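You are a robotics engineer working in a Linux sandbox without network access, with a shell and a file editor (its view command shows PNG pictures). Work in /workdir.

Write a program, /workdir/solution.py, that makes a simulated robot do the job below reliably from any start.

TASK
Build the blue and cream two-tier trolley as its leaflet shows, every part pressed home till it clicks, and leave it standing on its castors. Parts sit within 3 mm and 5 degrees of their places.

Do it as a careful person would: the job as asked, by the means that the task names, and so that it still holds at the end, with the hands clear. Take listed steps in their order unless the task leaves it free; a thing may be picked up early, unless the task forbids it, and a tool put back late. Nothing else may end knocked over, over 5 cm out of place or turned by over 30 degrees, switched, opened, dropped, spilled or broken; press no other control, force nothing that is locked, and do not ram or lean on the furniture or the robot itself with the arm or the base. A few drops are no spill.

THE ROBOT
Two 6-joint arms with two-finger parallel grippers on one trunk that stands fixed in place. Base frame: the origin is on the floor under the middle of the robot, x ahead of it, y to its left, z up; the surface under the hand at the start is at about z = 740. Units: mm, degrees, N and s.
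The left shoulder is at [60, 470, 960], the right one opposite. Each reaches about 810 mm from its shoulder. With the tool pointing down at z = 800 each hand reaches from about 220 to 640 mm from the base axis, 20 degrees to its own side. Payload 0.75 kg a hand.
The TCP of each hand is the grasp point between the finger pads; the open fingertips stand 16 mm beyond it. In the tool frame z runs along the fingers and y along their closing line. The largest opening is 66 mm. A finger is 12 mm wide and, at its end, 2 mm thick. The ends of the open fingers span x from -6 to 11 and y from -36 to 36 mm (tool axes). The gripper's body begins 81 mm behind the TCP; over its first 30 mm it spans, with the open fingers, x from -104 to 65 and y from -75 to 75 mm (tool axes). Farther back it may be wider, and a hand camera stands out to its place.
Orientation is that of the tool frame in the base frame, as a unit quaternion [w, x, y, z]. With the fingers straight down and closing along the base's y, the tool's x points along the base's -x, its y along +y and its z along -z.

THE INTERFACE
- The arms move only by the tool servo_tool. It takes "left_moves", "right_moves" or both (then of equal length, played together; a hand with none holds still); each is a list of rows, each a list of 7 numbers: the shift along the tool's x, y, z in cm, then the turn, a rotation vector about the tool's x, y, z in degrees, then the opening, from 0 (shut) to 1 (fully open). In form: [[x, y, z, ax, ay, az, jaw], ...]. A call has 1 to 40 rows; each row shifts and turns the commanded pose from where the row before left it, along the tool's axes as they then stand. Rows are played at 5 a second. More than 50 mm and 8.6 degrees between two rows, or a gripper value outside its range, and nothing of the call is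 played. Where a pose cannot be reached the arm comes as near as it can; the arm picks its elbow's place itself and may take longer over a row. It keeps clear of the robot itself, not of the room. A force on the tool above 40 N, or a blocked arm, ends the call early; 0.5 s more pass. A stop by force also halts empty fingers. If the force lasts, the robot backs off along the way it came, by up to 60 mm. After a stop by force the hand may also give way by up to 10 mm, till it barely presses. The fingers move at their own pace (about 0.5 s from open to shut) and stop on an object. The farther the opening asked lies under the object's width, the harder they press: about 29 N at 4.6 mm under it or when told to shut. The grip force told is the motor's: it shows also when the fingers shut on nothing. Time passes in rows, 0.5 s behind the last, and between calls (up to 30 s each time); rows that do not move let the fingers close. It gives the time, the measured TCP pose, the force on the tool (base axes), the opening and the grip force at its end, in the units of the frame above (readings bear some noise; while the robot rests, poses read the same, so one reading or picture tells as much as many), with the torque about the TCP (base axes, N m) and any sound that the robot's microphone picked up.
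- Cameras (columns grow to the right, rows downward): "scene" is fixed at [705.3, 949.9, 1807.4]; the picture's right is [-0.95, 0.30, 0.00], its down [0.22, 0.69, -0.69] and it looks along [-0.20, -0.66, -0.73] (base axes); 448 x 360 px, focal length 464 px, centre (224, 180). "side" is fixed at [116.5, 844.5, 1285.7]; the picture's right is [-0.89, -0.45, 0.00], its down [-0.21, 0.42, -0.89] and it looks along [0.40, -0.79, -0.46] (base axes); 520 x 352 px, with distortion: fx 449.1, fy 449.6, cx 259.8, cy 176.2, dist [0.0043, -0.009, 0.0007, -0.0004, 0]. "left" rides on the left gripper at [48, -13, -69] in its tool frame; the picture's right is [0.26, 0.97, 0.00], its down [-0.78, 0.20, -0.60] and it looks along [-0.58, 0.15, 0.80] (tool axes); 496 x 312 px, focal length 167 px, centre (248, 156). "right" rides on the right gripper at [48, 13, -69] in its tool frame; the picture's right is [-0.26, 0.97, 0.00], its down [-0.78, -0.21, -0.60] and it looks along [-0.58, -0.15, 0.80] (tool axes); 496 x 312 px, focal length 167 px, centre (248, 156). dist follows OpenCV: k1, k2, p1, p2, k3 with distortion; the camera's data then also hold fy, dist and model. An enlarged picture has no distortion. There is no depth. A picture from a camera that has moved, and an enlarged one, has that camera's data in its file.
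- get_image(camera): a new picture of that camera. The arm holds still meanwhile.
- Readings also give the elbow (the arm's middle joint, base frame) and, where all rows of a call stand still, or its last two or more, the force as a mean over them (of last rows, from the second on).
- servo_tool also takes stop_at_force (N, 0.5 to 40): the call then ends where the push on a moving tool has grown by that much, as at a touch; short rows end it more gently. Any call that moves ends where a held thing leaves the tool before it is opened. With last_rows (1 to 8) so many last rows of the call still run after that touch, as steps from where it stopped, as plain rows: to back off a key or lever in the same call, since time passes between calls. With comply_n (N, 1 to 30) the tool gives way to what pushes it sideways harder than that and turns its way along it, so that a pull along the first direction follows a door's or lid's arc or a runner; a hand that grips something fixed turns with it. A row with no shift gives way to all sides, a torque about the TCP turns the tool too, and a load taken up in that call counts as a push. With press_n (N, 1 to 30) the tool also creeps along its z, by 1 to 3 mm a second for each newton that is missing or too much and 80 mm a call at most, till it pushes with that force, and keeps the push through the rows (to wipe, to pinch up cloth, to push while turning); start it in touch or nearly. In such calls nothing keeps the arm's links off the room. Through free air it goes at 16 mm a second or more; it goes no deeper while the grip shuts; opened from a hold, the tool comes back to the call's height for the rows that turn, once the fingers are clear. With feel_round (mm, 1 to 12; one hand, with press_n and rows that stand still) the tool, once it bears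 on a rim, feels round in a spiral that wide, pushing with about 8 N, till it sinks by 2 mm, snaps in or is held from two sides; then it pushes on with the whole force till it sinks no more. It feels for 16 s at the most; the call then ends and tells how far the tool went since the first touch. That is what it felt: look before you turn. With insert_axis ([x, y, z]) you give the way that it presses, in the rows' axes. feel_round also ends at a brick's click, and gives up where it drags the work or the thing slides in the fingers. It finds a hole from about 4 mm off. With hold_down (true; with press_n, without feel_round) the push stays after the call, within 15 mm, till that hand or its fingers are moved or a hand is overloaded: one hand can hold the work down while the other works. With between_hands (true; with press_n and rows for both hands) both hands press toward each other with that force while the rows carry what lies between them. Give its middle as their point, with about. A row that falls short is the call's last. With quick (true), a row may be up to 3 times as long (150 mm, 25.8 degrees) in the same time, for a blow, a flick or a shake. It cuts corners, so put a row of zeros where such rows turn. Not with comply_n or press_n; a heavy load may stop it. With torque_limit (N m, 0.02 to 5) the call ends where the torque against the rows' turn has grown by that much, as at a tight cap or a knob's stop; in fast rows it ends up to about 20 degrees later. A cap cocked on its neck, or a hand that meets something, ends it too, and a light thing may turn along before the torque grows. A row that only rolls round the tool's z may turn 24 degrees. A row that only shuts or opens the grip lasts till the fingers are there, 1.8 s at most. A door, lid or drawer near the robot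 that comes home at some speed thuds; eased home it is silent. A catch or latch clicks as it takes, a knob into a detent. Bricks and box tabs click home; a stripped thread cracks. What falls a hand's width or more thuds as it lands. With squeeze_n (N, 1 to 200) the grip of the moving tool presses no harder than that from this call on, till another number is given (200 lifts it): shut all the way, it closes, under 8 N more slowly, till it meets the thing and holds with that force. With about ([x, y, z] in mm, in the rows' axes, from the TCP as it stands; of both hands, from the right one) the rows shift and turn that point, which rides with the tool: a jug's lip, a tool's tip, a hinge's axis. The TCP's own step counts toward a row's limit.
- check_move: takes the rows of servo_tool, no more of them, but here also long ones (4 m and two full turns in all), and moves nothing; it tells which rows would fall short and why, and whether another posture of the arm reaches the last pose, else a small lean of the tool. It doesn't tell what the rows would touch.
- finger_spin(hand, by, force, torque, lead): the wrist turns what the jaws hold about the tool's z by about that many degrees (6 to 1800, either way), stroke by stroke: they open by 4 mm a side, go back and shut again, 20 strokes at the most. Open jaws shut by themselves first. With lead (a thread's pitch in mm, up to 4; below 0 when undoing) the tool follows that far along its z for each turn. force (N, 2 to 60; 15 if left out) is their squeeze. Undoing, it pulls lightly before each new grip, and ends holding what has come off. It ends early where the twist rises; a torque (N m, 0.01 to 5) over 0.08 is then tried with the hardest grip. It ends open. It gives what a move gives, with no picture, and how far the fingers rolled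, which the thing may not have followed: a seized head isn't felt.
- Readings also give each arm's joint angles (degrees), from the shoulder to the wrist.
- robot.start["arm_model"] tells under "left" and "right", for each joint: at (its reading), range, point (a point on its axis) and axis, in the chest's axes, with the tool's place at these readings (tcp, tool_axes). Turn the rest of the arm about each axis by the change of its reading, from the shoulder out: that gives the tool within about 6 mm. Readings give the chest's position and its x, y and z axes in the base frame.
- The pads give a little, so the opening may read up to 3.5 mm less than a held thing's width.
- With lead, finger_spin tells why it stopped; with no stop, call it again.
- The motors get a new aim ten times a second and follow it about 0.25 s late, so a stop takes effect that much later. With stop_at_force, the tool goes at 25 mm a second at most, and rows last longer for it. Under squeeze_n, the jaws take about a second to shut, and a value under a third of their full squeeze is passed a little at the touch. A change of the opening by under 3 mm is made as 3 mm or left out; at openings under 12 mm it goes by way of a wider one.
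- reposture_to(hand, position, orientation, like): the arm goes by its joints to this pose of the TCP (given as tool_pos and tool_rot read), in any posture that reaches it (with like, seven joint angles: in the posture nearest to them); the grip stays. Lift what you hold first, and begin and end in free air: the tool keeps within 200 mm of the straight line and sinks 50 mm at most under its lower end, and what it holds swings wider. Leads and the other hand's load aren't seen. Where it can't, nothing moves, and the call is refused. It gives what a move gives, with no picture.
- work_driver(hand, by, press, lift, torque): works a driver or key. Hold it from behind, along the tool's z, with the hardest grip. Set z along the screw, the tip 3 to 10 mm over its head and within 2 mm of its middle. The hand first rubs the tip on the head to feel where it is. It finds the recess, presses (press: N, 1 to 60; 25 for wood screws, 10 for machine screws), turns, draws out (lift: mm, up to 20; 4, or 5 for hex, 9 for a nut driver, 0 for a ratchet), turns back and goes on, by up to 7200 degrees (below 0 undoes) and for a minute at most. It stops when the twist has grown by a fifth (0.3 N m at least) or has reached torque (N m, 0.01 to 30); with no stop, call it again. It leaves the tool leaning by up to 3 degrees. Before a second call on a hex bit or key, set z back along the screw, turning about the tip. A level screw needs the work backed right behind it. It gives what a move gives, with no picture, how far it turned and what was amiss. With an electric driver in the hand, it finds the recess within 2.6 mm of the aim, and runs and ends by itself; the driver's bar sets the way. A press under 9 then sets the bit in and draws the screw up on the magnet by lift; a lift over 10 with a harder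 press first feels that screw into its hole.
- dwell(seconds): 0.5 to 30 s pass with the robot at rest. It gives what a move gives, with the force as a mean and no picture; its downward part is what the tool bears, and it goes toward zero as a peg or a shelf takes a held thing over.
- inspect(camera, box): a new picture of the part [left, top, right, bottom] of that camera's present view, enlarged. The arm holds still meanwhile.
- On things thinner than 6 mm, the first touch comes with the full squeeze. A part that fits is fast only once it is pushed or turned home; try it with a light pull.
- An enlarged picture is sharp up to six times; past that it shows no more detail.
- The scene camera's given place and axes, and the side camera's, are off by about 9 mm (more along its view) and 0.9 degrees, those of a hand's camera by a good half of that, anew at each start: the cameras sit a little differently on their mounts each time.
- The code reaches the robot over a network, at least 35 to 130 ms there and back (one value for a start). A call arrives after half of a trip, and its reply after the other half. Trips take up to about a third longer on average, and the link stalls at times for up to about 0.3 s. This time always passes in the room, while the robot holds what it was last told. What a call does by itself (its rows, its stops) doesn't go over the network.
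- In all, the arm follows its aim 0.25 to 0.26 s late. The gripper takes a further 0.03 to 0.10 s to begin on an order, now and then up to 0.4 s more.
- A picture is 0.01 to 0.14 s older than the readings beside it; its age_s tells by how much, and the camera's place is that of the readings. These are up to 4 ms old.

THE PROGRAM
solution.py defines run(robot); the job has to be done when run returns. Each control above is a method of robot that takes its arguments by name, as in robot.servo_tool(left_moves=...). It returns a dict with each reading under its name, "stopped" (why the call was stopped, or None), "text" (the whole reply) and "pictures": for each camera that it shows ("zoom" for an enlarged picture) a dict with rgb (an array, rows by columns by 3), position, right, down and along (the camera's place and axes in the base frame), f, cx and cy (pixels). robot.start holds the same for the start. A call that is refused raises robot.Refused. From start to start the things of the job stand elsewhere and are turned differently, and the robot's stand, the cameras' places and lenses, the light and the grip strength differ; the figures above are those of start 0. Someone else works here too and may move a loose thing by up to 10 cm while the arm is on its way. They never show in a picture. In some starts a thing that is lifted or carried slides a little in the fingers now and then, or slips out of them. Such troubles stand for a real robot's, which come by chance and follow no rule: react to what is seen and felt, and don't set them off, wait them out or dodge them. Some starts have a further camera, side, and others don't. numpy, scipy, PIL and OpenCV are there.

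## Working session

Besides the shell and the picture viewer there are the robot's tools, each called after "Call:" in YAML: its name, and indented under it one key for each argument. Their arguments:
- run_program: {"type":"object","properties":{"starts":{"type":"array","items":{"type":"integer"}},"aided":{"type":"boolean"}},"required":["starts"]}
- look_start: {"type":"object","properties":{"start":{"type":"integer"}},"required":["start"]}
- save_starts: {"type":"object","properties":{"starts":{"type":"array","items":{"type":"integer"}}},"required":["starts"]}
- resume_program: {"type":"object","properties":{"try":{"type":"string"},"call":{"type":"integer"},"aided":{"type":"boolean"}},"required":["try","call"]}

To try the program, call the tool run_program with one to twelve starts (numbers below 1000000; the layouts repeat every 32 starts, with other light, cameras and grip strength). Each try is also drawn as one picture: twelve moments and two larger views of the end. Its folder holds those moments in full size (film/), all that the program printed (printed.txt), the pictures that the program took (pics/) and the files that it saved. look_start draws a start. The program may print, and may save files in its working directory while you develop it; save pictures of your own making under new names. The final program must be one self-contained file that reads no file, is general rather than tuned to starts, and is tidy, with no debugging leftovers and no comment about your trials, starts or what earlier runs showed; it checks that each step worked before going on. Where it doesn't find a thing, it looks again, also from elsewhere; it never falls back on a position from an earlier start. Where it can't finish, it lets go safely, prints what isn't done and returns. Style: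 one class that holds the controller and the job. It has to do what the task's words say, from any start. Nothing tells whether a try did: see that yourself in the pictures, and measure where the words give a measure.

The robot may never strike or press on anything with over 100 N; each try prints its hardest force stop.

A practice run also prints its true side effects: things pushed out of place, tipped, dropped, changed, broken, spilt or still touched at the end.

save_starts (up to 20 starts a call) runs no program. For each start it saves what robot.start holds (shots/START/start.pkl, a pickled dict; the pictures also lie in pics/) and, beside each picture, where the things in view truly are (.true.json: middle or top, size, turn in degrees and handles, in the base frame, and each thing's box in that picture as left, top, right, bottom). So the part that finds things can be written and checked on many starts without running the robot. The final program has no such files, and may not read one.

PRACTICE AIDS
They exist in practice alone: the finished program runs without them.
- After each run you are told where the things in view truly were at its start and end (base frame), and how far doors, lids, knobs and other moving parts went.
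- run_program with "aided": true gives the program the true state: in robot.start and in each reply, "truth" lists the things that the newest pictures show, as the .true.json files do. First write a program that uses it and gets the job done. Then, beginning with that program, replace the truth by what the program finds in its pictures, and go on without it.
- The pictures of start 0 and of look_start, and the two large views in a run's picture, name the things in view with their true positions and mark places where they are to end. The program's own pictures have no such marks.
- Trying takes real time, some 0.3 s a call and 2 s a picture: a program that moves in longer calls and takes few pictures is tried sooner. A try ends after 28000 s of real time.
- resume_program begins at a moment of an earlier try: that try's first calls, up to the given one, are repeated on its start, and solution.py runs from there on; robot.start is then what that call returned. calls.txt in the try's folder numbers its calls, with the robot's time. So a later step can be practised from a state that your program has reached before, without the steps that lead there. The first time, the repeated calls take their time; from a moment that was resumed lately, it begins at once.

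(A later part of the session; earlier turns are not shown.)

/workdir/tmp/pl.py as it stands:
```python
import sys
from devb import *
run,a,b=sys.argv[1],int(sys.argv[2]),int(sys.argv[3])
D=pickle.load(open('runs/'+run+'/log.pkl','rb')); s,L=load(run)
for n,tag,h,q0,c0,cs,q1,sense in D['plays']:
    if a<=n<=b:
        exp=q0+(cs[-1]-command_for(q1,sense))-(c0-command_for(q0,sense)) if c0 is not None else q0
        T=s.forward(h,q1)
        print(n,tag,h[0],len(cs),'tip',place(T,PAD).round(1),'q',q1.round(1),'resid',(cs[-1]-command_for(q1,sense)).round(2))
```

```bash
cd /workdir && ./py tmp/pl.py 069_start156 1358 1486 | cut -c1-200 | head -140
```

```text
1358 glide/let_go r 10 tip [ 291.9 -202.2 1025.1] q [ 69.3  18.   85.1 -34.5 110.4 -52. ] resid [ 0.11 -0.24  0.33  0.04 -0.16  0.18]
1398 glide/settle r 20 tip [242.5  36.3 745.1] q [  68.1   45.2   79.4    9.4   45.8 -116.3] resid [-0.11  0.27 -0.48  0.25  0.51 -0.01]
1399 settle/close_in r 2 tip [242.1  37.4 744.5] q [  68.1   45.4   79.2    9.7   45.8 -116.7] resid [-0.11  0.22 -0.45 -0.    0.58  0.25]
1400 settle/close_in r 2 tip [243.5  36.7 744.5] q [  68.1   45.6   78.7    9.1   46.5 -115.8] resid [-0.11  0.03 -0.05  0.35  0.12 -0.4 ]
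1401 settle/close_in r 2 tip [242.1  37.  744.8] q [  68.2   45.5   78.7    9.4   46.6 -116.6] resid [-0.16  0.05 -0.07  0.34  0.12 -0.16]
1403 glide/lift r 14 tip [242.4  26.9 805.8] q [  67.7   37.5   80.8    9.2   52.5 -116.7] resid [-0.15  0.01 -0.26  0.19  0.42  0.14]
1405 glide/settle r 12 tip [247.6  -9.3 768.6] q [  65.4   36.    92.3   10.7   42.  -117.8] resid [ 0.01  0.16 -0.29 -0.2   0.42  0.18]
1406 lay_down/shift_part r 6 tip [247.5 -11.9 752. ] q [  65.5   38.1   92.1   10.3   41.1 -117.4] resid [-0.02 -0.12 -0.43 -0.07  0.16 -0.22]
1408 glide/let_go r 10 tip [247.9 -16.9 798.8] q [  65.2   31.8   93.     9.8   45.9 -117.1] resid [-0.14  0.05 -0.26  0.    0.31 -0.24]
1443 glide/settle l 20 tip [251.3 -13.8 747.4] q [-69.6  52.3  64.9   3.8  69.9  90.6] resid [ 0.18  0.15  0.54 -0.01 -0.59  0.09]
1444 settle/close_in l 2 tip [251.1 -12.8 745.4] q [-69.5  52.3  65.5   3.8  69.3  90.9] resid [ 0.21  0.47  0.38  0.12 -0.39 -0.09]
1445 settle/close_in l 2 tip [250.9 -10.7 742.6] q [-69.6  52.6  65.5   4.   69.5  90.9] resid [ 0.27  0.39  0.35  0.05 -0.6  -0.24]
1446 settle/close_in l 2 tip [251.  -10.9 742.5] q [-69.5  52.6  65.5   3.9  69.4  90.7] resid [ 0.23  0.39  0.34  0.22 -0.81 -0.3 ]
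1447 settle/close_in l 2 tip [251.  -10.9 742.5] q [-69.5  52.6  65.5   3.9  69.4  90.7] resid [ 0.23  0.39  0.34  0.3  -1.03 -0.3 ]
1448 settle/close_in l 2 tip [251.  -11.1 742.5] q [-69.6  52.6  65.6   4.1  69.4  90.6] resid [ 0.32  0.4   0.32  0.17 -1.19 -0.2 ]
1450 glide/lift l 14 tip [254.4 -14.8 800.9] q [-69.5  47.8  62.8   4.3  76.6  90.2] resid [ 0.15 -0.13  0.04 -0.09 -0.08  0.27]
1455 glide/settle l 12 tip [389.9 322.9 755. ] q [-26.5  23.9 119.4   7.5  37.1 106.8] resid [ 0.02 -0.2  -0.06 -0.14  0.09  0.49]
1456 settle/lay_down l 2 tip [391.1 322.4 757.6] q [-26.5  23.5 119.5   7.6  37.1 107.5] resid [ 0.04 -0.08 -0.09 -0.16 -0.14  0.49]
1457 lay_down/shift_part l 6 tip [393.  321.  742.8] q [-26.4  26.1 119.    7.5  34.9 108.2] resid [ 0.01 -0.27  0.13  0.13  0.07 -0.42]
1459 glide/let_go l 10 tip [391.  322.1 787.3] q [-26.5  19.  118.9   7.   42.1 108.4] resid [-0.2  -0.18 -0.17  0.02  0.25 -0.13]
1473 glide/settle l 20 tip [394.6 321.4 745.7] q [ -7.6  43.3  96.5 -27.1  72.9 -33.8] resid [-0.25  0.12 -0.13  0.08  0.02 -0.06]
1474 settle/close_in l 2 tip [393.1 320.9 744.8] q [ -7.8  43.5  96.5 -26.9  73.  -33.8] resid [-0.33 -0.01 -0.04  0.06 -0.17 -0.07]
1475 settle/close_in l 2 tip [392.7 319.9 744.7] q [ -7.8  43.5  96.6 -27.1  73.  -33.7] resid [-0.25 -0.03 -0.1   0.09 -0.16 -0.07]
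1476 settle/close_in l 2 tip [392.7 319.8 744.7] q [ -7.8  43.5  96.6 -27.2  73.  -33.6] resid [-0.08 -0.04 -0.12 -0.02 -0.16  0.02]
1477 settle/close_in l 2 tip [392.8 319.5 744.9] q [ -7.7  43.5  96.6 -27.4  73.  -33.6] resid [ 0.05 -0.05 -0.15  0.01 -0.17  0.18]
1478 settle/close_in l 2 tip [392.9 320.1 744.8] q [ -7.6  43.5  96.6 -27.4  73.  -33.5] resid [ 0.13 -0.07 -0.16 -0.04 -0.18  0.3 ]
1480 glide/lift l 12 tip [394.6 320.8 800.8] q [ -7.5  35.9  97.5 -26.6  78.6 -36.4] resid [-0.05  0.09 -0.11  0.08 -0.06 -0.27]
```

```bash
cd /workdir && cat src/50_control.py
```

```text
class TrolleyBuilder:
    """The controller of both arms and the job."""

    def __init__(self, robot):
        self.robot, self.reading = robot, robot.start
        self.arms = {hand: Record(
            shoulder=np.add(robot.start["arm_model"][hand]["point"][1], robot.start["chest position"]),
            offsets=np.zeros(6), base=np.eye(4), eye=camera_mount(hand), command=None, sense=np.ones(6),
            opening=OPENING, hold=None, inside=None, escape=None, load=NO_LOAD,
            gain=np.ones(3, np.float32)) for hand in HANDS}
        self.focal = robot.start["pictures"]["left"]["f"]
        self.solids, self.trays, self.parts = {"platform": box(np.eye(4), PLATFORM)}, {}, {}
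        self.fitted = {kind: set() for kind in SHAPES}
        for hand, arm in self.arms.items():
            arm.base = shift(arm.shoulder)
            self.solids[hand] = box(shift(arm.shoulder - 100 * Z), [200, 200, 260])
        self.snaps, self.stacked, self.site = 0, False, None
        self.front, self.left, self.spots = None, None, None  # the table's edges, and places well within them
        self.relays, self.awkward = [], []  # where parts were laid down, and where they could not be reached
        self.misses = []  # where a hold failed, and which
        self.random, self.retries = np.random.default_rng(0), 0

    @staticmethod
    def expect(condition, trouble):
        if not condition:
            raise RuntimeError(trouble)

    # ------------------------------------------------------------ readings and kinematics

    def call(self, control, **arguments):
        self.reading = getattr(self.robot, control)(**arguments)
        for line in self.reading["text"].splitlines():
            if line.startswith("heard"):
                self.snaps += line.count("snap") + line.count("click") - line.count("pop")
        return not self.reading["stopped"]

    def joints(self, hand):
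        """The joint readings, sharpened by the finer reading of the tool's place."""
        q = np.delete(self.reading[hand + "_joint angles"], 2) * JOINT_SIGN[hand]
        miss = self.reading[hand + "_tool_pos"] - self.arms[hand].shoulder - chain(q)[2][:3, 3]
        return q + np.linalg.pinv(jacobian(q, np.zeros(3)), 1e-2) @ miss

    def forward(self, hand, q):
        arm = self.arms[hand]
        return arm.base @ chain(q + arm.offsets)[2]

    def pose(self, hand):
        return self.forward(hand, self.joints(hand))

    def width(self, hand):
        return self.reading[hand + "_grip_width"]

    def inverse(self, hand, T, near=None):
        """Joint angles for tool poses, with the wrist nearest to a posture; nan where there are none."""
        arm = self.arms[hand]
        near = self.joints(hand) if near is None else near
        both = np.array([unchain(inv(arm.base) @ T, flip) - arm.offsets for flip in (1, -1)])
        both[~allowed(both)] = np.nan
        way = np.nan_to_num(np.abs(both - near).sum(-1), nan=np.inf)
        return np.where((way[0] <= way[1])[..., None], both[0], both[1])

    # ------------------------------------------------------------ room

    def body(self, hand, q, opening=None, load=None):
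        """Centres and radii of the spheres that cover the forearm, the hand and its load."""
        arm = self.arms[hand]
        spheres = np.r_[hand_spheres(hand, self.width(hand) if opening is None else opening),
                        arm.load if load is None else load]
        elbow, wrist, T = chain(q + arm.offsets)
        along = np.linspace(0, 1, 7)[:, None]
        forearm = place(arm.base, wrist[..., None, :] * (1 - along) + elbow[..., None, :] * along)
        return (np.concatenate([place(arm.base @ T, spheres[:, :3]), forearm], -2),
                np.r_[spheres[:, 3], np.full(7, 45)])

    def room(self, hand, q, opening=None, load=None, ignore=(), more=None):
        """The gap that each posture leaves to the table, the things on it, the other arm and more solids."""
        gap = np.full(len(q), -np.inf)
        valid = ~np.isnan(q).any(-1)
        if not valid.any():
            return gap
        centres, radii = self.body(hand, q[valid], opening, load)
        least = np.full(centres.shape[:2], 100.0) if "table" in ignore else centres[..., 2] - TABLE + 3
        low, high = centres.min(0), centres.max(0)
        for name, solid in {**self.solids, **(more or {})}.items():
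            close = box_distance(solid, (low + high) / 2) - norm(high - low) / 2 - radii < 30
            if name not in ignore and close.any():
                least[:, close] = np.minimum(least[:, close], box_distance(solid, centres[:, close]))
        if "arm" not in ignore:
            others, sizes = self.body(OTHER[hand], self.joints(OTHER[hand]))
            apart, index = cKDTree(others).query(centres[:, ::3], distance_upper_bound=150)
            least[:, ::3] = np.minimum(least[:, ::3], apart - np.r_[sizes, 0][index] - 25)
        gap[valid] = np.minimum((least - radii).min(-1), 30)
        return gap

    def way_room(self, hand, a, b, margin):
        """Whether the straight way between two postures is free; its ends may be tighter."""
        steps = int(np.abs((b - a) * [3, 3, 2, 1, 1, 0.7]).max() / 4) + 3
        gap = self.room(hand, np.linspace(a, b, steps))
        ramp = np.arange(steps) * 2.0
        return (gap >= np.minimum(margin, np.minimum(gap[0] + ramp, gap[-1] + ramp[::-1]) - 2)).all()

    def detours(self, hand, q, margin):
        """Postures in free air that the arm can go to straight from q."""
        T = self.forward(hand, q)
        x, y, z, back = grid((0, -50), (0, 70 * SIDE[hand]), (0, 50, 140), (0, 90))[:, 1:]
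        moves = frame(p=np.c_[x, y, z]) @ T @ shift(-np.outer(back, Z))
        if margin < 10:
            moves = np.r_[moves, shift(self.random.normal(size=(30, 3)) * 35) @ T @ frame(rot(self.random.normal(size=(30, 3)) * 10))]
        options = np.r_[self.inverse(hand, moves, q), [self.home(hand)],
                        q + self.random.normal(size=(20, 6)) * [15, 15, 15, 20, 25, 20] - [0, 20, 0, 0, 0, 0]]
        options = options[allowed(options) & (np.abs(options[:, 4]) > 10) & (self.room(hand, options) > margin / 2)]
        return [via for via in options if self.way_room(hand, q, via, margin)]

    def route(self, hand, start, goal):
        """Postures that lead to the goal through free air, or None. It grows ways from both ends until two meet."""
        outward, inward, tried = [[start]], [[goal]], set()
        for margin in np.repeat([12, 6, 2, -2], 4):
            lengths = [np.array([norm(np.diff(way, axis=0)).sum() for way in ways]) for ways in (outward, inward)]
            gaps = norm(np.array([way[-1] for way in outward])[:, None] - [way[-1] for way in inward])
            order = zip(*np.unravel_index(np.argsort(np.add.outer(*lengths) + 1.2 * gaps, axis=None), gaps.shape))
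            for a, b in [pair for pair in order if (*pair, margin) not in tried][:80]:
                tried.add((a, b, margin))
                if self.way_room(hand, outward[a][-1], inward[b][-1], margin):
                    return outward[a][1:] + inward[b][::-1]
            for ways in (outward, inward):
                way = ways[self.random.integers(len(ways))]
                ways += [way + [via] for via in self.detours(hand, way[-1], margin)]
        return None

    def effort(self, hand, ways):
        """The strain of following each way, a row of tool poses, with the better bend of the wrist."""
        arm = self.arms[hand]
        return np.min([strain(unchain(inv(arm.base) @ ways, flip) - arm.offsets).max(-1) for flip in (1, -1)], 0)

    def plan(self, hand, ways, cost=0, margin=0, **room):
        """The best of several ways, each a row of tool poses, that the arm can follow; or None.

        The more often a step has failed, the more chance has a say.
        """
        arm = self.arms[hand]
        q = np.concatenate([unchain(inv(arm.base) @ ways, flip) - arm.offsets for flip in (1, -1)])
        cost = (np.tile(cost + 7 * self.retries * self.random.random(len(ways)), 2) + strain(q).max(1)
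                + 0.02 * np.abs(q[:, 0] - self.joints(hand)).sum(1))
        cost[np.isnan(cost) | (np.abs(q - np.roll(q, 1, 1))[:, 1:] > 50).any((1, 2))] = np.inf
        order, best = np.argsort(cost)[:np.isfinite(cost).sum()], None
        for some in np.array_split(order, len(order) * q.shape[1] // 150 + 1):
            if len(some) == 0 or (best and cost[some[0]] > best.cost):
                break
            gap = self.room(hand, q[some].reshape(-1, 6), **room).reshape(len(some), -1) - margin
            tight = 20 * np.exp(-np.abs(gap.min(1)) / 3) + 20 * np.exp(-np.abs(gap[:, 0]) / 5)
            total = np.where(gap.min(1) > 0, cost[some] + tight, np.inf)
            i = some[total.argmin()]
            if total.min() < (best.cost if best else np.inf):
                best = Record(hand=hand, index=i % len(ways), poses=ways[i % len(ways)], q=q[i], cost=total.min())
        return best

    # ------------------------------------------------------------ motion

    @staticmethod
    def home(hand):
        return np.array([-15.0 * SIDE[hand], -25, 105, 0, 85, 0])

    def swing(self, hand, q):
        """Goes straight through joint space, and so learns again what the arm is commanded to."""
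        arm = self.arms[hand]
        sense = np.tanh((q - self.joints(hand)) / 0.3)
        command = command_for(q, sense)
        T = chain(command)[2]
        done = self.call("reposture_to", hand=hand, position=(T[:3, 3] + arm.shoulder).tolist(),
                         orientation=np.roll(Rotation.from_matrix(T[:3, :3]).as_quat(), 1).tolist(),
                         like=np.insert(command * JOINT_SIGN[hand], 2, 0).tolist())
        arm.command, arm.sense = command if done else None, sense
        return done

    def travel(self, hand, goal):
        """Takes the hand through free air to a posture. False if there is no way or something stopped it."""
        pending = self.route(hand, self.joints(hand), goal)
        if not pending:
            legs = [self.route(hand, self.joints(hand), self.home(hand)), self.route(hand, self.home(hand), goal)]
            pending = all(legs) and legs[0] + legs[1]
        for _ in range(40 if pending else 0):
            try:
                if not self.swing(hand, pending[0]):
                    break
                pending.pop(0)
                if not pending:
                    return True
            except self.robot.Refused:
                start = self.joints(hand)
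                share = min((0.5, 0.35, 0.65), key=lambda s: abs(start[4] + s * (pending[0] - start)[4]) < 12)
                pending.insert(0, start + share * (pending[0] - start))
        return False

    def park(self, *hands):
        """Takes the hands out of the way; if one is hemmed in, it goes after the other."""
        for hand in hands * 2:
            if np.abs(self.joints(hand) - self.home(hand)).max() > 5:
                self.travel(hand, self.home(hand))
        self.expect(all(np.abs(self.joints(hand) - self.home(hand)).max() < 10 for hand in hands), "an arm is hemmed in")

    def play(self, commands, **options):
        """Plays equally long lists of joint commands, each from the arm's present one. False if stopped."""
        q = np.array([[self.arms[hand].command, *commands[hand]] for hand in commands])
        needed = np.r_[True, (np.abs(np.diff(q, axis=1))[..., :3] > 0.1).any((0, 2))] | (np.arange(q.shape[1]) % 2 == 0)
        needed[-1] = True
        aims = chain(q[:, needed])[2]
        steps = inv(aims[:, :-1]) @ aims[:, 1:]
        turns = norm(rotvec(steps[..., :3, :3].reshape(-1, 3, 3))).reshape(steps.shape[:2])
        parts = np.maximum(turns / 5, norm(steps[..., :3, 3]) / 25).max(0).astype(int) + 1
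        rows = {}
        for hand, moves in zip(commands, steps):
            pieces = [np.r_[[np.eye(4)], between(np.eye(4), move, n)] for move, n in zip(moves, parts)]
            moves = np.concatenate([inv(p[:-1]) @ p[1:] for p in pieces] + [[np.eye(4)] * 2])
            rows[hand] = np.c_[moves[:, :3, 3] / 10, rotvec(moves[:, :3, :3]),
                               np.full(len(moves), self.arms[hand].opening / OPENING)].tolist()
        done = all(self.call("servo_tool", **{h + "_moves": rows[h][first:first + 40] for h in rows}, **options)
                   for first in range(0, parts.sum() + 2, 40))
        for hand in commands:
            self.arms[hand].command = commands[hand][-1] if done else None
        return done

    def follow(self, paths, forces=None, point=None, **options):
        """Takes one or both hands through equally long lists of poses. False if the call was stopped.

        With forces, a point of the tool exerts one of them at each pose. Wherever a joint turns round,
        a row of its own first takes up the joint's friction. Poses beyond the reach are drawn in.
        """
        commands = {}
        for hand, poses in paths.items():
            arm, q = self.arms[hand], self.joints(hand)
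            if arm.command is None:
                self.swing(hand, q)
            last, drift = arm.command, np.clip(arm.command - command_for(q, arm.sense), -1.5, 1.5)
            commands[hand] = []
            for i, T in enumerate(inv(arm.base) @ poses):
                wrist = place(T, -HAND * Z)
                T = shift(unit(wrist) * min(REACH - norm(wrist), 0)) @ T
                goal = min((unchain(T, flip) - arm.offsets for flip in (1, -1)), key=lambda g: np.abs(g - q).sum())
                sense = np.where(np.abs(goal - q) > STILL, np.sign(goal - q), arm.sense)
                load = 0 if forces is None else torques(goal + arm.offsets, point, forces[i])
                before, after = command_for(goal, arm.sense, load) + drift, command_for(goal, sense, load) + drift
                commands[hand] += [last + after - before, after]
                last, q, arm.sense = after, goal, sense
        return self.play(commands, **options)

    def glide(self, goals, step=10, **options):
        """Moves one or both hands along straight lines, by about step mm a row."""
        ways = [inv(self.pose(hand)) @ T for hand, T in goals.items()]
        n = int(max(max(norm(T[:3, 3]) / step, norm(rotvec(T[:3, :3])) / 4) for T in ways)) + 1
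        return self.follow({hand: between(self.pose(hand), T, n) for hand, T in goals.items()}, **options)

    def eased(self, hand, T, point, weights):
        """A pose that brings a point of the tool to its place at T, and spares the stiff joints a reversal.

        The weights tell how many mm a degree about each of the tool's axes is worth.
        """
        q = self.joints(hand)
        moves = inv(self.pose(hand)) @ np.r_[self.forward(hand, q + 0.01 * np.eye(6)), [T]]
        effects = np.c_[place(moves, point) - point, rotvec(moves[:, :3, :3]) * weights]
        options = []
        for free in product((1, 0), repeat=3):
            J = effects[:6].T / 0.01 * [*free, 1, 1, 1]
            change = np.linalg.solve(J.T @ J + 0.02 * np.eye(6), J.T @ effects[6])
            turned = (change * self.arms[hand].sense < -STILL)[:3]
            options.append((norm(J @ change - effects[6]) ** 2 + turned @ [0.4, 1.2, 1.2], change))
        return self.forward(hand, q + min(options, key=lambda option: option[0])[1])

    def settle(self, hand, T, point=np.zeros(3), tolerance=0.4, weights=0.6):
        """Glides to a pose and corrects what is left over, unless something holds it up. False if it doesn't get there."""
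        def miss():
            left = inv(T) @ self.pose(hand)
            return np.hypot(norm(place(left, point) - point), weights / 2 * norm(rotvec(left[:3, :3])))

        arm = self.arms[hand]
        if miss() > 4 and not self.glide({hand: T}, 6, comply_n=30):
            return False
        for limit in [tolerance] * 5 + [2.5] * 3:
            if arm.command is not None and np.abs(arm.command - command_for(self.joints(hand), arm.sense))[:3].max() > 1.1:
                self.note("held up", miss())
                return miss() < 3
            if not limit < miss() < 15:
                break
            if not self.follow({hand: [self.eased(hand, T, point, weights)]}, comply_n=30):
                return False
        return miss() < 5

    def grip(self, hands, opening, squeeze=200):
        """Opens or shuts the fingers of a hand, or of several, to an opening in mm and with at most that force."""
        hands = [hands] if hands in HANDS else hands
        for hand in hands:
            self.arms[hand].opening = opening
        self.call("servo_tool", **{h + "_moves": [[0] * 6 + [opening / OPENING]] * 2 for h in hands}, squeeze_n=squeeze)

    # ------------------------------------------------------------ looking

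    def picture(self, hand, target=None, size=None):
        """A picture from a hand; with a target, enlarged to take in size mm around it."""
        self.call("dwell", seconds=0.5)
        q = self.joints(hand)
        T = self.forward(hand, q) @ self.arms[hand].eye
        if target is None:
            reply = self.robot.get_image(camera=hand)
        else:
            p = place(inv(T), target)
            half = IMAGE_SIZE / 2 * np.clip(size * self.focal / p[2] / IMAGE_SIZE[1], 1 / 6, 1)
            middle = np.clip(IMAGE_SIZE / 2 + self.focal * p[:2] / p[2], half, IMAGE_SIZE - half)
            reply = self.robot.inspect(camera=hand, box=[int(v) for v in (*middle - half, *middle + half)])
        shot = reply["pictures"][hand if target is None else "zoom"]
        return Record(rgb=shot["rgb"] * self.arms[hand].gain, f=shot["f"], centre=np.array([shot["cx"], shot["cy"]]),
                      T=T, q=q, hand=hand, fingers=[(self.pose(each), self.width(each)) for each in HANDS])

    def covered(self, view, names=()):
        """The pixels that show a finger or one of the named solids."""
        mask = np.zeros(view.rgb.shape[:2], np.uint8)
        for (tool, opening), side, sections in product(view.fingers, (1, -1), zip(FINGER, FINGER[1:])):
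            points = place(tool, [[x, side * (opening / 2 + y), z] for z, *span, thick in sections
                                  for x, y in product(span, (-1, thick))])
            if place(inv(view.T), points)[:, 2].max() > 40:
                paint(mask, project(view, points))
        for name in set(names) & set(self.solids):
            ends = corners(self.solids[name], 1)
            points = (ends[:, None, None] + (ends[:, None] - ends[:, None, None]) * np.linspace(0, 1, 12)[:, None])
            points = points.reshape(-1, 3)
            points = points[place(inv(view.T), points)[:, 2] > 40]
            if len(points):
                paint(mask, project(view, points))
        return mask > 0

    def hidden(self, hand, eyes, target, ignore=()):
        """Whether a solid or the other hand stands between each eye and the target."""
        way = unit(eyes - target)[:, None] * np.arange(10, 150, 5)[:, None] + target
        centres, radii = self.body(OTHER[hand], self.joints(OTHER[hand]), load=NO_LOAD)
        blocked = (norm(way[:, :, None] - centres) < radii).any((1, 2))
        for name, solid in self.solids.items():
            if name not in ignore:
                blocked |= (box_distance(solid, way) < 4).any(1)
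        return blocked

    def viewpoints(self, hand, target, distance, direction=Z, ignore=(), avoid=()):
        """Yields free postures whose camera sees the target from about that direction and distance."""
        arm = self.arms[hand]
        bearing = heading(target - arm.shoulder)
        yaw, tilt, roll, far = grid(range(-90, 91, 30), (-30, -15, 0, 15, 30, 45, 60), (-60, -30, 0, 30, 60),
                                    (1, 1.3, 1.7))
        R = pointing(bearing + yaw, tilt, roll)
        sight = R @ unit([-0.25, 0.08 * SIDE[hand], 0.97])
        eyes = target - sight * (distance * far)[:, None]
        q = self.inverse(hand, frame(R, eyes - R @ arm.eye[:3, 3]))
        cost = (np.degrees(np.arccos(np.clip(-sight @ unit(direction), -1, 1))) + 50 * (far - 1)
                + 0.04 * np.abs(q - self.joints(hand)).sum(1) + 0.08 * np.abs(q[:, 3]) + 200 * (np.abs(q[:, 4]) < 15))
        for view in avoid:
            cost += 90 * np.clip(1 - norm(unit(view.T[:3, 3] - target) + sight) / 0.65, 0, 1)
        order = np.argsort(cost)[:np.isfinite(cost).sum()]
        for some in np.array_split(order, len(order) // 40 + 1):
            good = some[(self.room(hand, q[some]) > 20) & ~self.hidden(hand, eyes[some], target, ignore)]
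            yield from q[good[:1]]

    def look(self, hand, target, distance, size=None, **wishes):
        """Goes to a viewpoint and takes a picture there; None if it gets to none."""
        for _, q in zip(range(3), self.viewpoints(hand, np.asarray(target, float), distance, **wishes)):
            if self.travel(hand, q):
                return self.picture(hand, target if size else None, size)
        return None

    def look_round(self, count, hand, target, distance, size=None, **wishes):
        """Up to so many pictures of a target, from different sides."""
        views = []
        for _ in range(count):
            view = self.look(hand, target, distance, size, avoid=views, **wishes)
            views += [view] if view else []
        return views
```

```bash
cd /workdir && cat src/60_survey.py
```

```text
    # ------------------------------------------------------------ calibration

    def sight_blue_tray(self):
        """The rough pose of the blue tray, which lies upside down."""
        plane = frame(about(2, 90) @ about(0, 180), [0, 0, TABLE + TRAY[2]])
        for y, hand in product((0, 150, -150), HANDS):
            view = self.look(hand, [450, y, TABLE], 380, direction=[-0.5, 0.3 * SIDE[hand], 1])
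            found = None
            if view:
                _, _, stats, middles = cv2.connectedComponentsWithStats((blueness(view.rgb) > 0).astype(np.uint8))
                for blob in 1 + np.argsort(-stats[1:, 4])[:2]:
                    found = found or find_pattern(view, plane @ shift([*onto(view, plane, middles[[blob]])[0], 0]))
            self.park(hand)
            if found and len(found.points) > 50:
                return level(found.T, TABLE + TRAY[2])
        raise RuntimeError("the blue tray is not to be seen")

    def pattern_views(self, hand, tray):
        """Sightings of the tray's pattern from many postures."""
        arm, s, sightings = self.arms[hand], SIDE[hand], []
        for yaw, tilt, roll, distance in CALIBRATION_VIEWS:
            R = pointing(s * yaw, tilt, s * roll)
            eye = tray[:3, 3] + [-30, 50 * s, 0] - distance * R @ unit([-0.15, 0, 1])
            T = frame(R, eye - R @ arm.eye[:3, 3])
            T[2, 3] = max(T[2, 3], TABLE + 130)
            q = self.inverse(hand, shift(unit(arm.shoulder - T[:3, 3]) * np.arange(0, 200, 10)[:, None]) @ T)
            q = q[(q[:, 2] > 38) & (np.abs(q[:, 4]) > 12) & (self.room(hand, q) > 25)]
            if len(q) and self.travel(hand, q[0]):
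                found = find_pattern(self.picture(hand), tray)
                if found and len(found.points) > 35 and found.lead > 1.5:
                    sightings.append(found)
        self.park(hand)
        return sightings

    def calibrate(self):
        """Fits joint offsets, shoulder places and camera mounts to views of the blue tray."""
        for _ in range(3):
            tray = self.sight_blue_tray()
            self.solids["blue"] = tray_box(tray)
            self.solids["leaflet"] = box(shift([tray[0, 3] + 200, 0, TABLE]), [200, 2000, 700])
            sightings = {hand: self.pattern_views(hand, tray) for hand in HANDS}
            if min(map(len, sightings.values())) < 7:
                continue

            def model(x, hand):
                x = x[3:21] if hand == "left" else x[21:]
                return x[:6], shift(self.arms[hand].shoulder) @ twist(x[6:12]), camera_mount(hand) @ twist(x[12:])

            def moved(x):
                return tray @ shift([*x[:2], 0]) @ turn(2, x[2])

            def misses(x):
                result = []
                for hand in HANDS:
                    offsets, base, eye = model(x, hand)
                    by_arm = base @ chain(np.array([f.view.q for f in sightings[hand]]) + offsets)[2]
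                    by_sight = moved(x) @ np.array([inv(f.T) @ f.view.T for f in sightings[hand]]) @ inv(eye)
                    miss = inv(by_sight) @ by_arm
                    result.append(np.c_[miss[:, :3, 3], 4 * rotvec(miss[:, :3, :3])])
                return np.concatenate(result)

            prior = np.repeat([0.08, 0.08, 1.0, 0.04, 0.6, 0.08], 3)
            x = fit(lambda x: misses(x).ravel(), np.zeros(39), np.r_[0, 0, 0, prior, prior],
                    (200, 50, 10, 4, 2, 1.5, 1.5))
            if (np.abs(misses(x)).max(1) < 1.5).mean() > 0.8:
                for hand, arm in self.arms.items():
                    arm.offsets, arm.base, arm.eye = model(x, hand)
                    self.balance(hand, sightings[hand])
                self.note("cal", [len(s) for s in sightings.values()], np.sqrt((misses(x) ** 2).mean(0)), np.abs(misses(x)).max(), moved(x)[:3, 3])
                self.set_tray("blue", moved(x))
                return [found.view for hand in HANDS for found in sightings[hand]]
        raise RuntimeError("the arms could not be calibrated")

    def balance(self, hand, sightings):
        """Takes a camera's colour cast from the blue tray, and brings the sightings' views up to date."""
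        arm, colours = self.arms[hand], []
        for found in sightings:
            beside = place(found.T, flat(found.points + PITCH / 2)[np.abs(found.points).max(1) < 60])
            u, v = np.clip(project(found.view, beside).astype(int), 0, IMAGE_SIZE - 1).T
            colours.append(found.view.rgb[v, u])
        colour = np.median(np.vstack(colours), 0)
        gain = (TRAY_BLUE * colour[1] / colour).astype(np.float32)
        arm.gain = arm.gain * gain
        for view in (found.view for found in sightings):
            view.rgb, view.T = view.rgb * gain, self.forward(hand, view.q) @ arm.eye
            view.fingers = [(self.forward(hand, view.q), OPENING)]

    def set_tray(self, name, T):
        """Notes where a tray is, and with it all that is fitted to it."""
        poses = {name: T}
        if self.stacked:
            poses = {"blue": T @ shift(-Z * STOREY * (name == "cream")), "cream": T @ shift(Z * STOREY * (name == "blue"))}
        self.trays.update(poses)
        for name, T in poses.items():
            self.solids[name] = tray_box(T)
            for (kind, (tray, height, size)), corner in product(FITTED.items(), range(4)):
                self.solids.pop(f"{name} {kind} {corner}", None)
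                if tray == name and corner in self.fitted[kind]:
                    self.solids[f"{name} {kind} {corner}"] = box(T @ shift(SOCKETS[corner] + Z * height), size)

    def trolley(self):
        """The names of the solids that make up the trolley so far."""
        return [name for name in self.solids if name.split()[0] in ("blue", "cream")[:1 + self.stacked]]

    def top(self):
        """The name of the trolley's top tray."""
        return "cream" if self.stacked else "blue"

    def ground(self, tray):
        """The height of a tray's floor; without a tray, of the table."""
        return self.trays[tray][2, 3] + FLOOR * (self.trays[tray][2, 2] > 0) if tray else TABLE

    def bearer(self, point):
        """The name of the tray whose floor is under a point, if any."""
        under = [name for name, T in self.trays.items()
                 if point[2] > self.ground(name) and (np.abs(place(inv(T), point))[:2] < TRAY[:2] / 2).all()]
        return max(under, key=self.ground, default=None)

    def screens(self, tray):
        """The names of the trolley's solids that may hide what lies on a tray, or on the table."""
        return [name for name in self.solids if name.startswith(tray + " ")] if tray else self.trolley()

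    def note(self, *what):
        pass

    # ------------------------------------------------------------ the table from above

    def layers(self, views, plane, extent, hide=()):
        """The views laid on a plane at 2 mm a pixel; nan where one doesn't show the plane well."""
        u, v = np.meshgrid(*(np.arange(-e, e, 2.0) for e in extent))
        points, result = place(plane, np.stack([u, v, 0 * u], -1)), []
        for view in views:
            marked = Record(**{**vars(view), "rgb": np.dstack([view.rgb, self.covered(view, hide)]).astype(np.float32)})
            image, seen = rectify(marked, plane, extent, 0.5)
            sight = view.T[:3, 3] - points
            seen &= (image[..., 3] == 0) & (sight @ plane[:3, 2] > 0.55 * norm(sight))
            result.append(np.where(seen[..., None], image[..., :3], np.float32(np.nan)))
        return np.array(result), points

    def chart(self, views, height, hide=()):
        """The table from above, sharp at a height: the median of the views, and each pixel's place."""
        layers, points = self.layers(views, shift([500, 0, TABLE + height]), (300, 760), hide)
        count = np.isfinite(layers[..., 0]).sum(0)
        median = np.take_along_axis(np.sort(layers, 0), (np.maximum(count, 1) - 1)[None, ..., None] // 2, 0)[0]
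        return Record(rgb=np.nan_to_num(median), points=points, count=count)

    def scan(self, again=0):
        """Pictures of the whole table from above; each time again from other places."""
        views = []
        for hand in HANDS:
            self.open(hand)
            for x, y in ((340, 100), (340, 380), (560, 450), (600, 200)):
                target = np.array([x, y * SIDE[hand], TABLE]) + min(again, 1) * self.random.normal(size=3) * [40, 60, 0]
                views.append(self.look(hand, target, 300, ignore=self.solids))
            self.park(hand)
        return [view for view in views if view]

    def open(self, hand):
        if self.width(hand) < OPENING - 6:
            self.grip(hand, OPENING)

    def find_leaflet(self, views):
        """Puts the leaflet, which stands behind the blue tray, among the solids."""
        chart, tray = self.chart(views, 0, ["blue"]), self.trays["blue"][:3, 3]
        red, green, _ = hues(chart.rgb, 0.5)
        paper = ((np.abs(red) < 0.1) & (np.abs(green) < 0.16) & (chart.count > 0)).astype(np.uint8)
        paper = cv2.morphologyEx(paper, cv2.MORPH_OPEN, np.ones((9, 4))) > 0
        paper &= (chart.points[..., 0] > tray[0]) & (np.abs(chart.points[..., 1] - tray[1]) < 160)
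        rows = np.flatnonzero(paper.any(1))
        if len(rows) < 40:
            return
        x, y, _ = chart.points[rows, paper.argmax(1)[rows]].T
        a, b = fit(lambda p: x - np.median(x) - p[0] - p[1] * (y - tray[1]) / 100, [0, 0], [0, 0], (30, 10, 5, 3, 3))
        foot = frame(about(2, -np.degrees(np.arctan(b / 100))), [np.median(x) + a - 2, tray[1], TABLE])
        along = np.arange(-350, 350, 2.0)
        u, v = ((place(foot, np.c_[0 * along + 10, along, 0 * along]) - chart.points[0, 0])[:, :2] / 2).astype(int).T
        wood = np.convolve(red[np.clip(v, 0, len(red) - 1), np.clip(u, 0, red.shape[1] - 1)] > 0.13, np.ones(7), "same") > 6
        low, high = along[wood & (along < -100)].max(initial=-350), along[wood & (along > 100)].min(initial=350)
        foot = foot @ shift(Y * (low + high) / 2)

        def blur(lean):
            face = foot @ turn(1, lean - 90) @ shift(X * 90)
            light = self.layers(views, face, (70, 140))[0].sum(-1)
            light = light[np.isfinite(light).mean((1, 2)) > 0.1]
            light /= np.nanmedian(light, (1, 2), keepdims=True)
            return np.nanmean(np.abs(light[:, None] - light))

        lean = min(range(4, 36, 2), key=blur) - 2
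        self.solids["leaflet"] = box(foot @ turn(1, lean) @ shift([100, 0, 150]), [200, high - low, 380])
        self.note("leaflet", foot[:3, 3], heading(foot[:3, 0]), high - low, lean)

    def find_blocks(self, views):
        """Puts the wooden blocks among the solids; each shows a row of four holes."""
        for name, (pitch, size) in BLOCKS.items():
            chart = self.chart(views, size[2], ["rest", "rail 55", "rail -55"])
            red, _, light = hues(chart.rgb, 1.2)
            dark = 1 - light / cv2.morphologyEx(light, cv2.MORPH_CLOSE, np.ones((11, 11)))
            dark *= cv2.erode((red > 0.12).astype(np.uint8), np.ones((9, 9)))
            dark = np.minimum(dark, 0.3)

            def holes(yaw):
                spots = sum(bar(4, 4, yaw, 60, (k * pitch / 2, 0)) for k in (-1.5, -0.5, 0.5, 1.5))
                ground = bar(size[0] / 2 - 4, size[1] / 2 - 4, yaw, 60)
                return spots / spots.sum() - 2 * ground / ground.sum()

            score, yaw = best_turns(dark, holes, range(0, 180, 3))
            at = np.unravel_index(score.argmax(), score.shape)
            self.note(name, score[at], chart.points[at], yaw[at])
            if score[at] > 0.06:
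                self.solids[name] = box(frame(about(2, yaw[at]), chart.points[at] - Z * size[2] / 2), np.add(size, 3))

    def find_tubes(self, views):
        """Poses of the tubes that lie level on their rest or on the table, the clearest first."""
        def kernel(yaw):
            core = bar(TUBE_LENGTH / 2, 5, yaw, 54)
            rim = bar(TUBE_LENGTH / 2 + 12, 15, yaw, 54) - bar(TUBE_LENGTH / 2 + 2, 8, yaw, 54)
            return core / core.sum() - 1.5 * rim / rim.sum()

        charts = [self.chart(views, height, self.trolley() + ["cream", "leaflet"]) for height in TUBE_HEIGHTS]
        creams = [np.float32((creamness(chart.rgb) + 1) / 2 * (chart.count > 0)) for chart in charts]
        score, yaw = map(np.array, zip(*(best_turns(cream, kernel, range(-90, 90, 2)) for cream in creams)))
        points, tubes = np.array([chart.points for chart in charts]), []
        score[self.inland(points) < 20] = 0
        if "rest" in self.solids:
            score[np.equal(box_distance(self.solids["rest"], points) < 20, [[[False]], [[True]]])] *= 0.8
        while score.max() > 0.45 and len(tubes) + len(self.fitted["tube"]) < 4:
            at = np.unravel_index(score.argmax(), score.shape)
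            T = frame(about(2, yaw[at]) @ about(1, 90), points[at])
            self.note("tube", score[at], points[at], yaw[at])
            score[box_distance(box(T, [60, 30, 310]), points) < 0] = 0
            tubes.append(T @ shift(-MIDDLE["tube"]))
        return tubes

    def find_stray_tubes(self, views):
        """Poses that tubes may have, however they lie: rows of points that look thin and cream from all sides."""
        points = np.float32(np.mgrid[self.front:740:3.5, -620:560:3.5, TABLE + 2:TABLE + 100:4].reshape(3, -1).T)
        votes, seen = np.zeros((2, len(points)))
        for view in views:
            light = hues(view.rgb)[2]
            thin = (creamness(view.rgb, 0.065) > 0) & (light > 1.1 * cv2.morphologyEx(light, cv2.MORPH_OPEN, np.ones((17, 17))))
            thin = cv2.morphologyEx(np.uint8(thin), cv2.MORPH_OPEN, np.ones((3, 3))) > 0
            clear = ~self.covered(view, [name for name in self.trolley() if name != "blue"] + ["cream", "leaflet"])
            clear &= thin | ~self.covered(view, ["blue"])
            u, v = np.clip(project(view, points) + 1, 0, IMAGE_SIZE + 1).astype(int).T
            votes += np.pad(thin & clear, 1)[v, u]
            seen += np.pad(clear, 1)[v, u]
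        worth = np.where(votes > 1, 2.5 * votes - 1.5 * seen, 0)
        points, worth, tubes = points[worth > 0], worth[worth > 0], []
        while len(tubes) < 3 and (T := find_rod(points, worth, self.random)) is not None:
            self.note("stray", place(T, MIDDLE["tube"]), heading(T[:3, 2]), slope(T))
            apart = box_distance(part_box("tube", T), points) > 20
            points, worth, tubes = points[apart], worth[apart], tubes + [T]
        return tubes

    def list_tubes(self, tubes):
        """Lists those of the tubes that aren't known yet, and puts the rest that bears them among the solids."""
        for T in tubes:
            if all(box_distance(self.solids[name], place(T, MIDDLE["tube"])) > 15 for name in self.loose("tube")):
                self.register("tube", place(T, MIDDLE["tube"]), T)
        borne = np.array([T for T in tubes if T[2, 3] == TABLE + TUBE_HEIGHTS[0]])
        if len(borne) < 2:
            return
        middles, known = place(borne, MIDDLE["tube"]), self.solids.get("rest")
        rest = frame(about(2, heading(borne[0, :3, 2])), [*middles[0, :2], TABLE])
        offsets = place(inv(rest), middles)[:, :2]
        offsets = offsets[(np.abs(offsets) < [25, 3.4 * TUBE_PITCH]).all(1)]
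        rest, spare = rest @ shift([*(offsets.min(0) + offsets.max(0)) / 2, 0]), 3 * TUBE_PITCH - np.ptp(offsets[:, 1])
        if spare < 2.5 * TUBE_PITCH and (known is None or 204 + spare < 2 * known.half[1]
                                         or (np.abs(place(inv(known.T), middles))[:, :2].min(0) > [25, known.half[1]]).any()):
            self.solids["rest"] = box(rest, [150, 184 + spare, 8])
            for x in (55, -55):
                self.solids[f"rail {x}"] = box(rest @ shift(X * x), [21, 184 + spare, 48])

    def find_cream_tray(self, views):
        """Looks for the cream tray on the table. True if it was found."""
        chart = self.chart(views, 10, ["blue", "leaflet"])
        cream = cv2.blur(creamness(chart.rgb) * (chart.count > 0), (70, 70))
        for _ in range(3):
            point = chart.points[np.unravel_index(cream.argmax(), cream.shape)]
            if self.locate_tray("cream", shift([*point[:2], TABLE]), self.nearer(point)):
                return True
            cream[norm(chart.points - point) < 150] = -1
        return False

    def refind_cream_tray(self):
        seen = self.locate_tray("cream", self.trays["cream"], self.nearer(self.trays["cream"][:3, 3]))
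        self.expect(seen or self.find_cream_tray(self.scan(1)), "the cream tray is not to be seen")

    def find_blue_things(self, views, tray=None):
        """Lists the small blue things on the table, or on a tray, that aren't known yet, with a guess at their kind."""
        hide = self.screens(tray) + self.measured() + ["cream", "leaflet"] * (tray is None)
        chart = self.chart(views, self.ground(tray) - TABLE + 10, hide)
        known = [part.point for part in self.parts.values() if part.T is None]
        blue = ((navyness if tray == "blue" else blueness)(chart.rgb) > 0) & (chart.points[..., 0] > self.front)
        count, labels = cv2.connectedComponents(cv2.morphologyEx(np.uint8(blue), cv2.MORPH_OPEN, np.ones((3, 3))))
        for blob in (labels == label for label in range(1, count)):
            area, light = 4 * blob.sum(), np.median(chart.rgb[blob][:, 1])
            point = chart.points[blob].mean(0)
            if 100 < area < 5000 and self.bearer(point) == tray and all(norm(point - other) > 20 for other in known):
                self.register("castor" if area > 6.5 * light and len(self.fitted["castor"]) < 4 else "cap", point)
                self.note("thing", tray, point, area, light)

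    def search_trays(self):
        """Looks for small parts that have fallen into the cream tray or onto the upturned blue one."""
        for name in ["cream"] + ["blue"] * int(self.trays["blue"][2, 2] < 0):
            middle = self.trays[name][:3, 3]
            self.park(OTHER[self.nearer(middle)])
            self.find_blue_things(self.look_round(3, self.nearer(middle), middle, 260, ignore=self.solids), name)

    def find_table(self, views):
        """Finds the table's front and left edges, and keeps places well within them."""
        chart = self.chart(views, 0)
        wood = cv2.morphologyEx((hues(chart.rgb, 1)[0] > 0.13).astype(np.uint8), cv2.MORPH_OPEN, np.ones((7, 7)))
        x, y = chart.points[0, :, 0], chart.points[:, 0, 1]
        self.front = np.median(x[wood[np.abs(y) < 300].argmax(1)])
        self.left = np.median(y[::-1][wood[::-1, (x > self.front + 10) & (x < self.front + 200)].argmax(0)])
        self.spots = flat(grid(np.arange(self.front + 35, 620, 10), np.arange(-400, self.left - 40, 10)).T, TABLE)
        self.note("table", self.front, self.left)

    def inland(self, points):
        """How far points lie within the table's front and left edges."""
        return np.minimum(points[..., 0] - self.front, self.left - points[..., 1])

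    def register(self, kind, point, T=None):
        """Puts a loose part on the list and among the solids."""
        name = next(name for name in (f"part {i}" for i in range(999)) if name not in self.parts)
        self.parts[name] = Record(kind=kind, point=point, T=T)
        size = [44, 44, 104] if kind == "castor" else [24, 24, 40]
        self.solids[name] = box(shift(point - 10 * Z), size) if T is None else part_box(kind, T)
        return name

    def forget(self, name):
        del self.parts[name], self.solids[name]

    def loose(self, kind):
        return [name for name, part in self.parts.items() if part.kind == kind]

    def measured(self):
        """The names of the castors and caps on the table whose pose is known."""
        return [name for name, part in self.parts.items() if part.kind != "tube" and part.T is not None]

    def survey(self):
        """Calibrates the arms and finds everything on the table."""
        views = self.calibrate() + self.scan()
        self.find_trolley()
        self.find_leaflet(views)
        self.expect(self.find_cream_tray(views) or self.find_cream_tray(self.scan(1)), "the cream tray is not to be seen")
        self.find_table(views)
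        self.list_tubes(self.find_tubes(views))
        self.find_blocks(views)
        self.find_blue_things(views)
        self.site = self.choose_site()

    def take_stock(self):
        """Looks where the trolley and the loose parts now are."""
        self.find_trolley()
        self.park(*HANDS)
        if not self.stacked:
            self.refind_cream_tray()
            self.park(*HANDS)
        views = self.scan(1)
        self.find_blue_things(views)
        self.list_tubes(self.find_tubes(views))

    def nearer(self, point):
        """The hand whose shoulder is nearer to a point."""
        return min(HANDS, key=lambda hand: norm(point - self.arms[hand].shoulder))

    def sight_tray(self, name, guess, hand):
        """Yields poses of a tray near the guess, as a hand sees its pattern from up to three sides."""
        floor, seen = shift(Z * FLOOR * (guess[2, 2] > 0)), []
        while len(seen) < 3 and (view := self.look(hand, guess[:3, 3], 230, ignore=[name, *self.parts], avoid=seen)):
            seen.append(view)
            found = find_pattern(view, guess @ floor)
            if found and len(found.points) > 35 and found.lead > 1:
                self.note("tray", name, len(found.points), found.T[:3, 3], found.T[:3, 2], heading(found.T[:3, 0]))
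                yield found.T @ inv(floor)

    def locate_tray(self, name, guess, hand):
        """Measures a tray that lies level at about the guess. True if its pattern was seen so."""
        for T in self.sight_tray(name, guess, hand):
            if np.abs(place(T, SOCKETS)[:, 2] - guess[2, 3]).max() < 8:
                self.set_tray(name, level(T, guess[2, 3]))
                return True
        return False

    def find_trolley(self):
        """Measures the trolley's top tray. If need be it looks around, and tries a bare tray either way up."""
        name = self.top()
        guesses = [self.trays[name]]
        if len(self.fitted["castor"]) == 4 and not self.fitted["tube"]:
            guesses = [level(T, TABLE + (CASTOR_HEIGHT if T[2, 2] > 0 else TRAY[2])) for T in guesses[0] @ turn(0, np.array([0, 180]))]
        for aside, guess in product(([0, 0, 0], [0, -90, 0], [0, 90, 0], [-90, 0, 0]), guesses):
            hand = self.nearer(guess[:3, 3] + aside)
            self.park(OTHER[hand])
            if self.locate_tray(name, shift(aside) @ guess, hand):
                return
        raise RuntimeError("the trolley is not to be seen standing")

    # ------------------------------------------------------------ parts from close by

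    def read(self, view, kind, point, hide=()):
        """Adds to a view what shows a part of that kind near a point."""
        tray = self.bearer(point)
        view.evidence = creamness(view.rgb, 0.052) if kind == "tube" else (navyness if tray == "blue" else partness)(view.rgb)
        view.covered = self.covered(view, self.screens(tray) + list(hide))
        view.edges = edge_points(view.evidence, view.covered)
        return view

    def measure(self, name, hand):
        """Looks closely at a castor or cap. Its new name on the list, or None if nothing is there."""
        point = self.parts[name].point
        for _ in range(3):
            tray = self.bearer(point)
            views = (self.look_round(3, hand, point, 160, 120, ignore=[name, tray])
                     or self.look_round(3, hand, point, 160, 120, ignore=self.solids))
            self.forget(name)
            views = [self.read(view, "castor", point, self.measured()) for view in views]
            matches = [match_part(views, kind, point, self.ground(tray)) for kind in RESTS if views and len(self.fitted[kind]) < 4]
            matches = [found for found in matches if found and box_distance(self.solids["blue"], found.point) > 0]
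            if not matches:
                return None
            best = max(matches, key=lambda found: (found.sure, found.area))
            self.note("examine", best.kind, best.sure, best.merit, best.point, best.T[:3, 2], best.T[:3, 1])
            name, point = self.register(best.kind, best.point, best.T if best.sure else None), best.point
            if best.sure:
                self.find_blue_things(views, tray)
                return name
            if box_distance(self.solids["blue"], point) < 25:  # it may be the edge of the tray, if that has moved
                self.locate_tray(self.top(), self.trays[self.top()], hand)
        self.forget(name)
        return None

    def examine(self, name, hand):
        """Measures a castor or cap and its neighbours, by that hand if it is near enough. Returns as measure does."""
        if norm(self.parts[name].point - self.arms[hand].shoulder) > 680:
            hand = self.nearer(self.parts[name].point)
        self.park(OTHER[hand])
        name = self.measure(name, hand)
        for other, part in list(self.parts.items()) if name else ():
            if part.T is None and norm(part.point - self.parts[name].point) < 70:
                self.measure(other, hand)
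        return name

    def awkwardness(self, name):
        """How often a part has been found out of reach where it lies."""
        return sum(norm(self.parts[name].point - point) < 15 for point in self.awkward)

    def find(self, kind, hand):
        """The name of a castor or cap, as near to that hand as there is one, freshly measured."""
        def trouble(name):
            point = self.parts[name].point
            return norm(point - self.arms[hand].shoulder) + 500 * bool(self.bearer(point)) + 1000 * self.awkwardness(name)

        for again in range(4):
            for _ in range(12):
                names = [name for name, part in self.parts.items() if part.kind == kind or again and part.T is None]
                if not names:
                    break
                name = self.examine(min(names, key=trouble), hand)
                if name and self.parts[name].kind == kind:
                    return name
            for name in self.measured() if again else ():
                self.forget(name)
            self.find_blue_things(self.scan(again))
            if again:
                self.search_trays()
        raise RuntimeError(f"no further {kind} is to be found")

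    def measure_tube(self, name):
        """Looks at a tube from above and from both sides. Its new name on the list, or None if it isn't there."""
        part, hand = self.parts[name], self.nearer(self.parts[name].point)
        self.park(OTHER[hand])
        self.open(hand)
        views = [self.look(hand, part.point, 250, direction=Z + aside * part.T[:3, 1], ignore=self.solids) for aside in (0.7, 0, -0.7)]
        views = [self.read(view, "tube", part.point, ["cream"]) for view in views if view]
        self.forget(name)
        if not views:
            return None
        fits = [fit_outline(views, part.T @ shift(Y * aside), "tube", [0.3, 10, 10, 10, 0.1, 1], (5, 3, 2, 1.5))
                for aside in (0, -6, 6)]
        T = max(fits + [part.T], key=lambda T: agreement(views, T, "tube"))
        if agreement(views, T, "tube") < 0.65:
            strays = [T for T in self.find_stray_tubes(views) if norm(place(T, MIDDLE["tube"]) - part.point) < 70]
            T = max(strays + [T], key=lambda T: agreement(views, T, "tube") - 0.1 * any(T is stray for stray in strays))
        self.note("tube fit", agreement(views, T, "tube"), support(views, T, "tube"), place(T, MIDDLE["tube"]), place(T, MIDDLE["tube"]) - part.point, slope(T))
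        point, inside = place(T, MIDDLE["tube"]), agreement(views, T, "tube")
        on_table = point[0] > self.front
        return self.register("tube", point, T) if on_table and inside > max(0.4, 0.6 - support(views, T, "tube")) else None

    def find_tube(self):
        """The name of the loose tube that lies nearest to the trolley's site, freshly measured."""
        views = []
        for again in range(5):
            for name in sorted(self.loose("tube"), key=lambda name: norm(self.parts[name].point - self.site[:3, 3])):
                if name := self.measure_tube(name):
                    return name
            views += self.scan(again)
            self.list_tubes(self.find_tubes(views) + self.find_stray_tubes(views))
        raise RuntimeError("no further tube is to be found")
```

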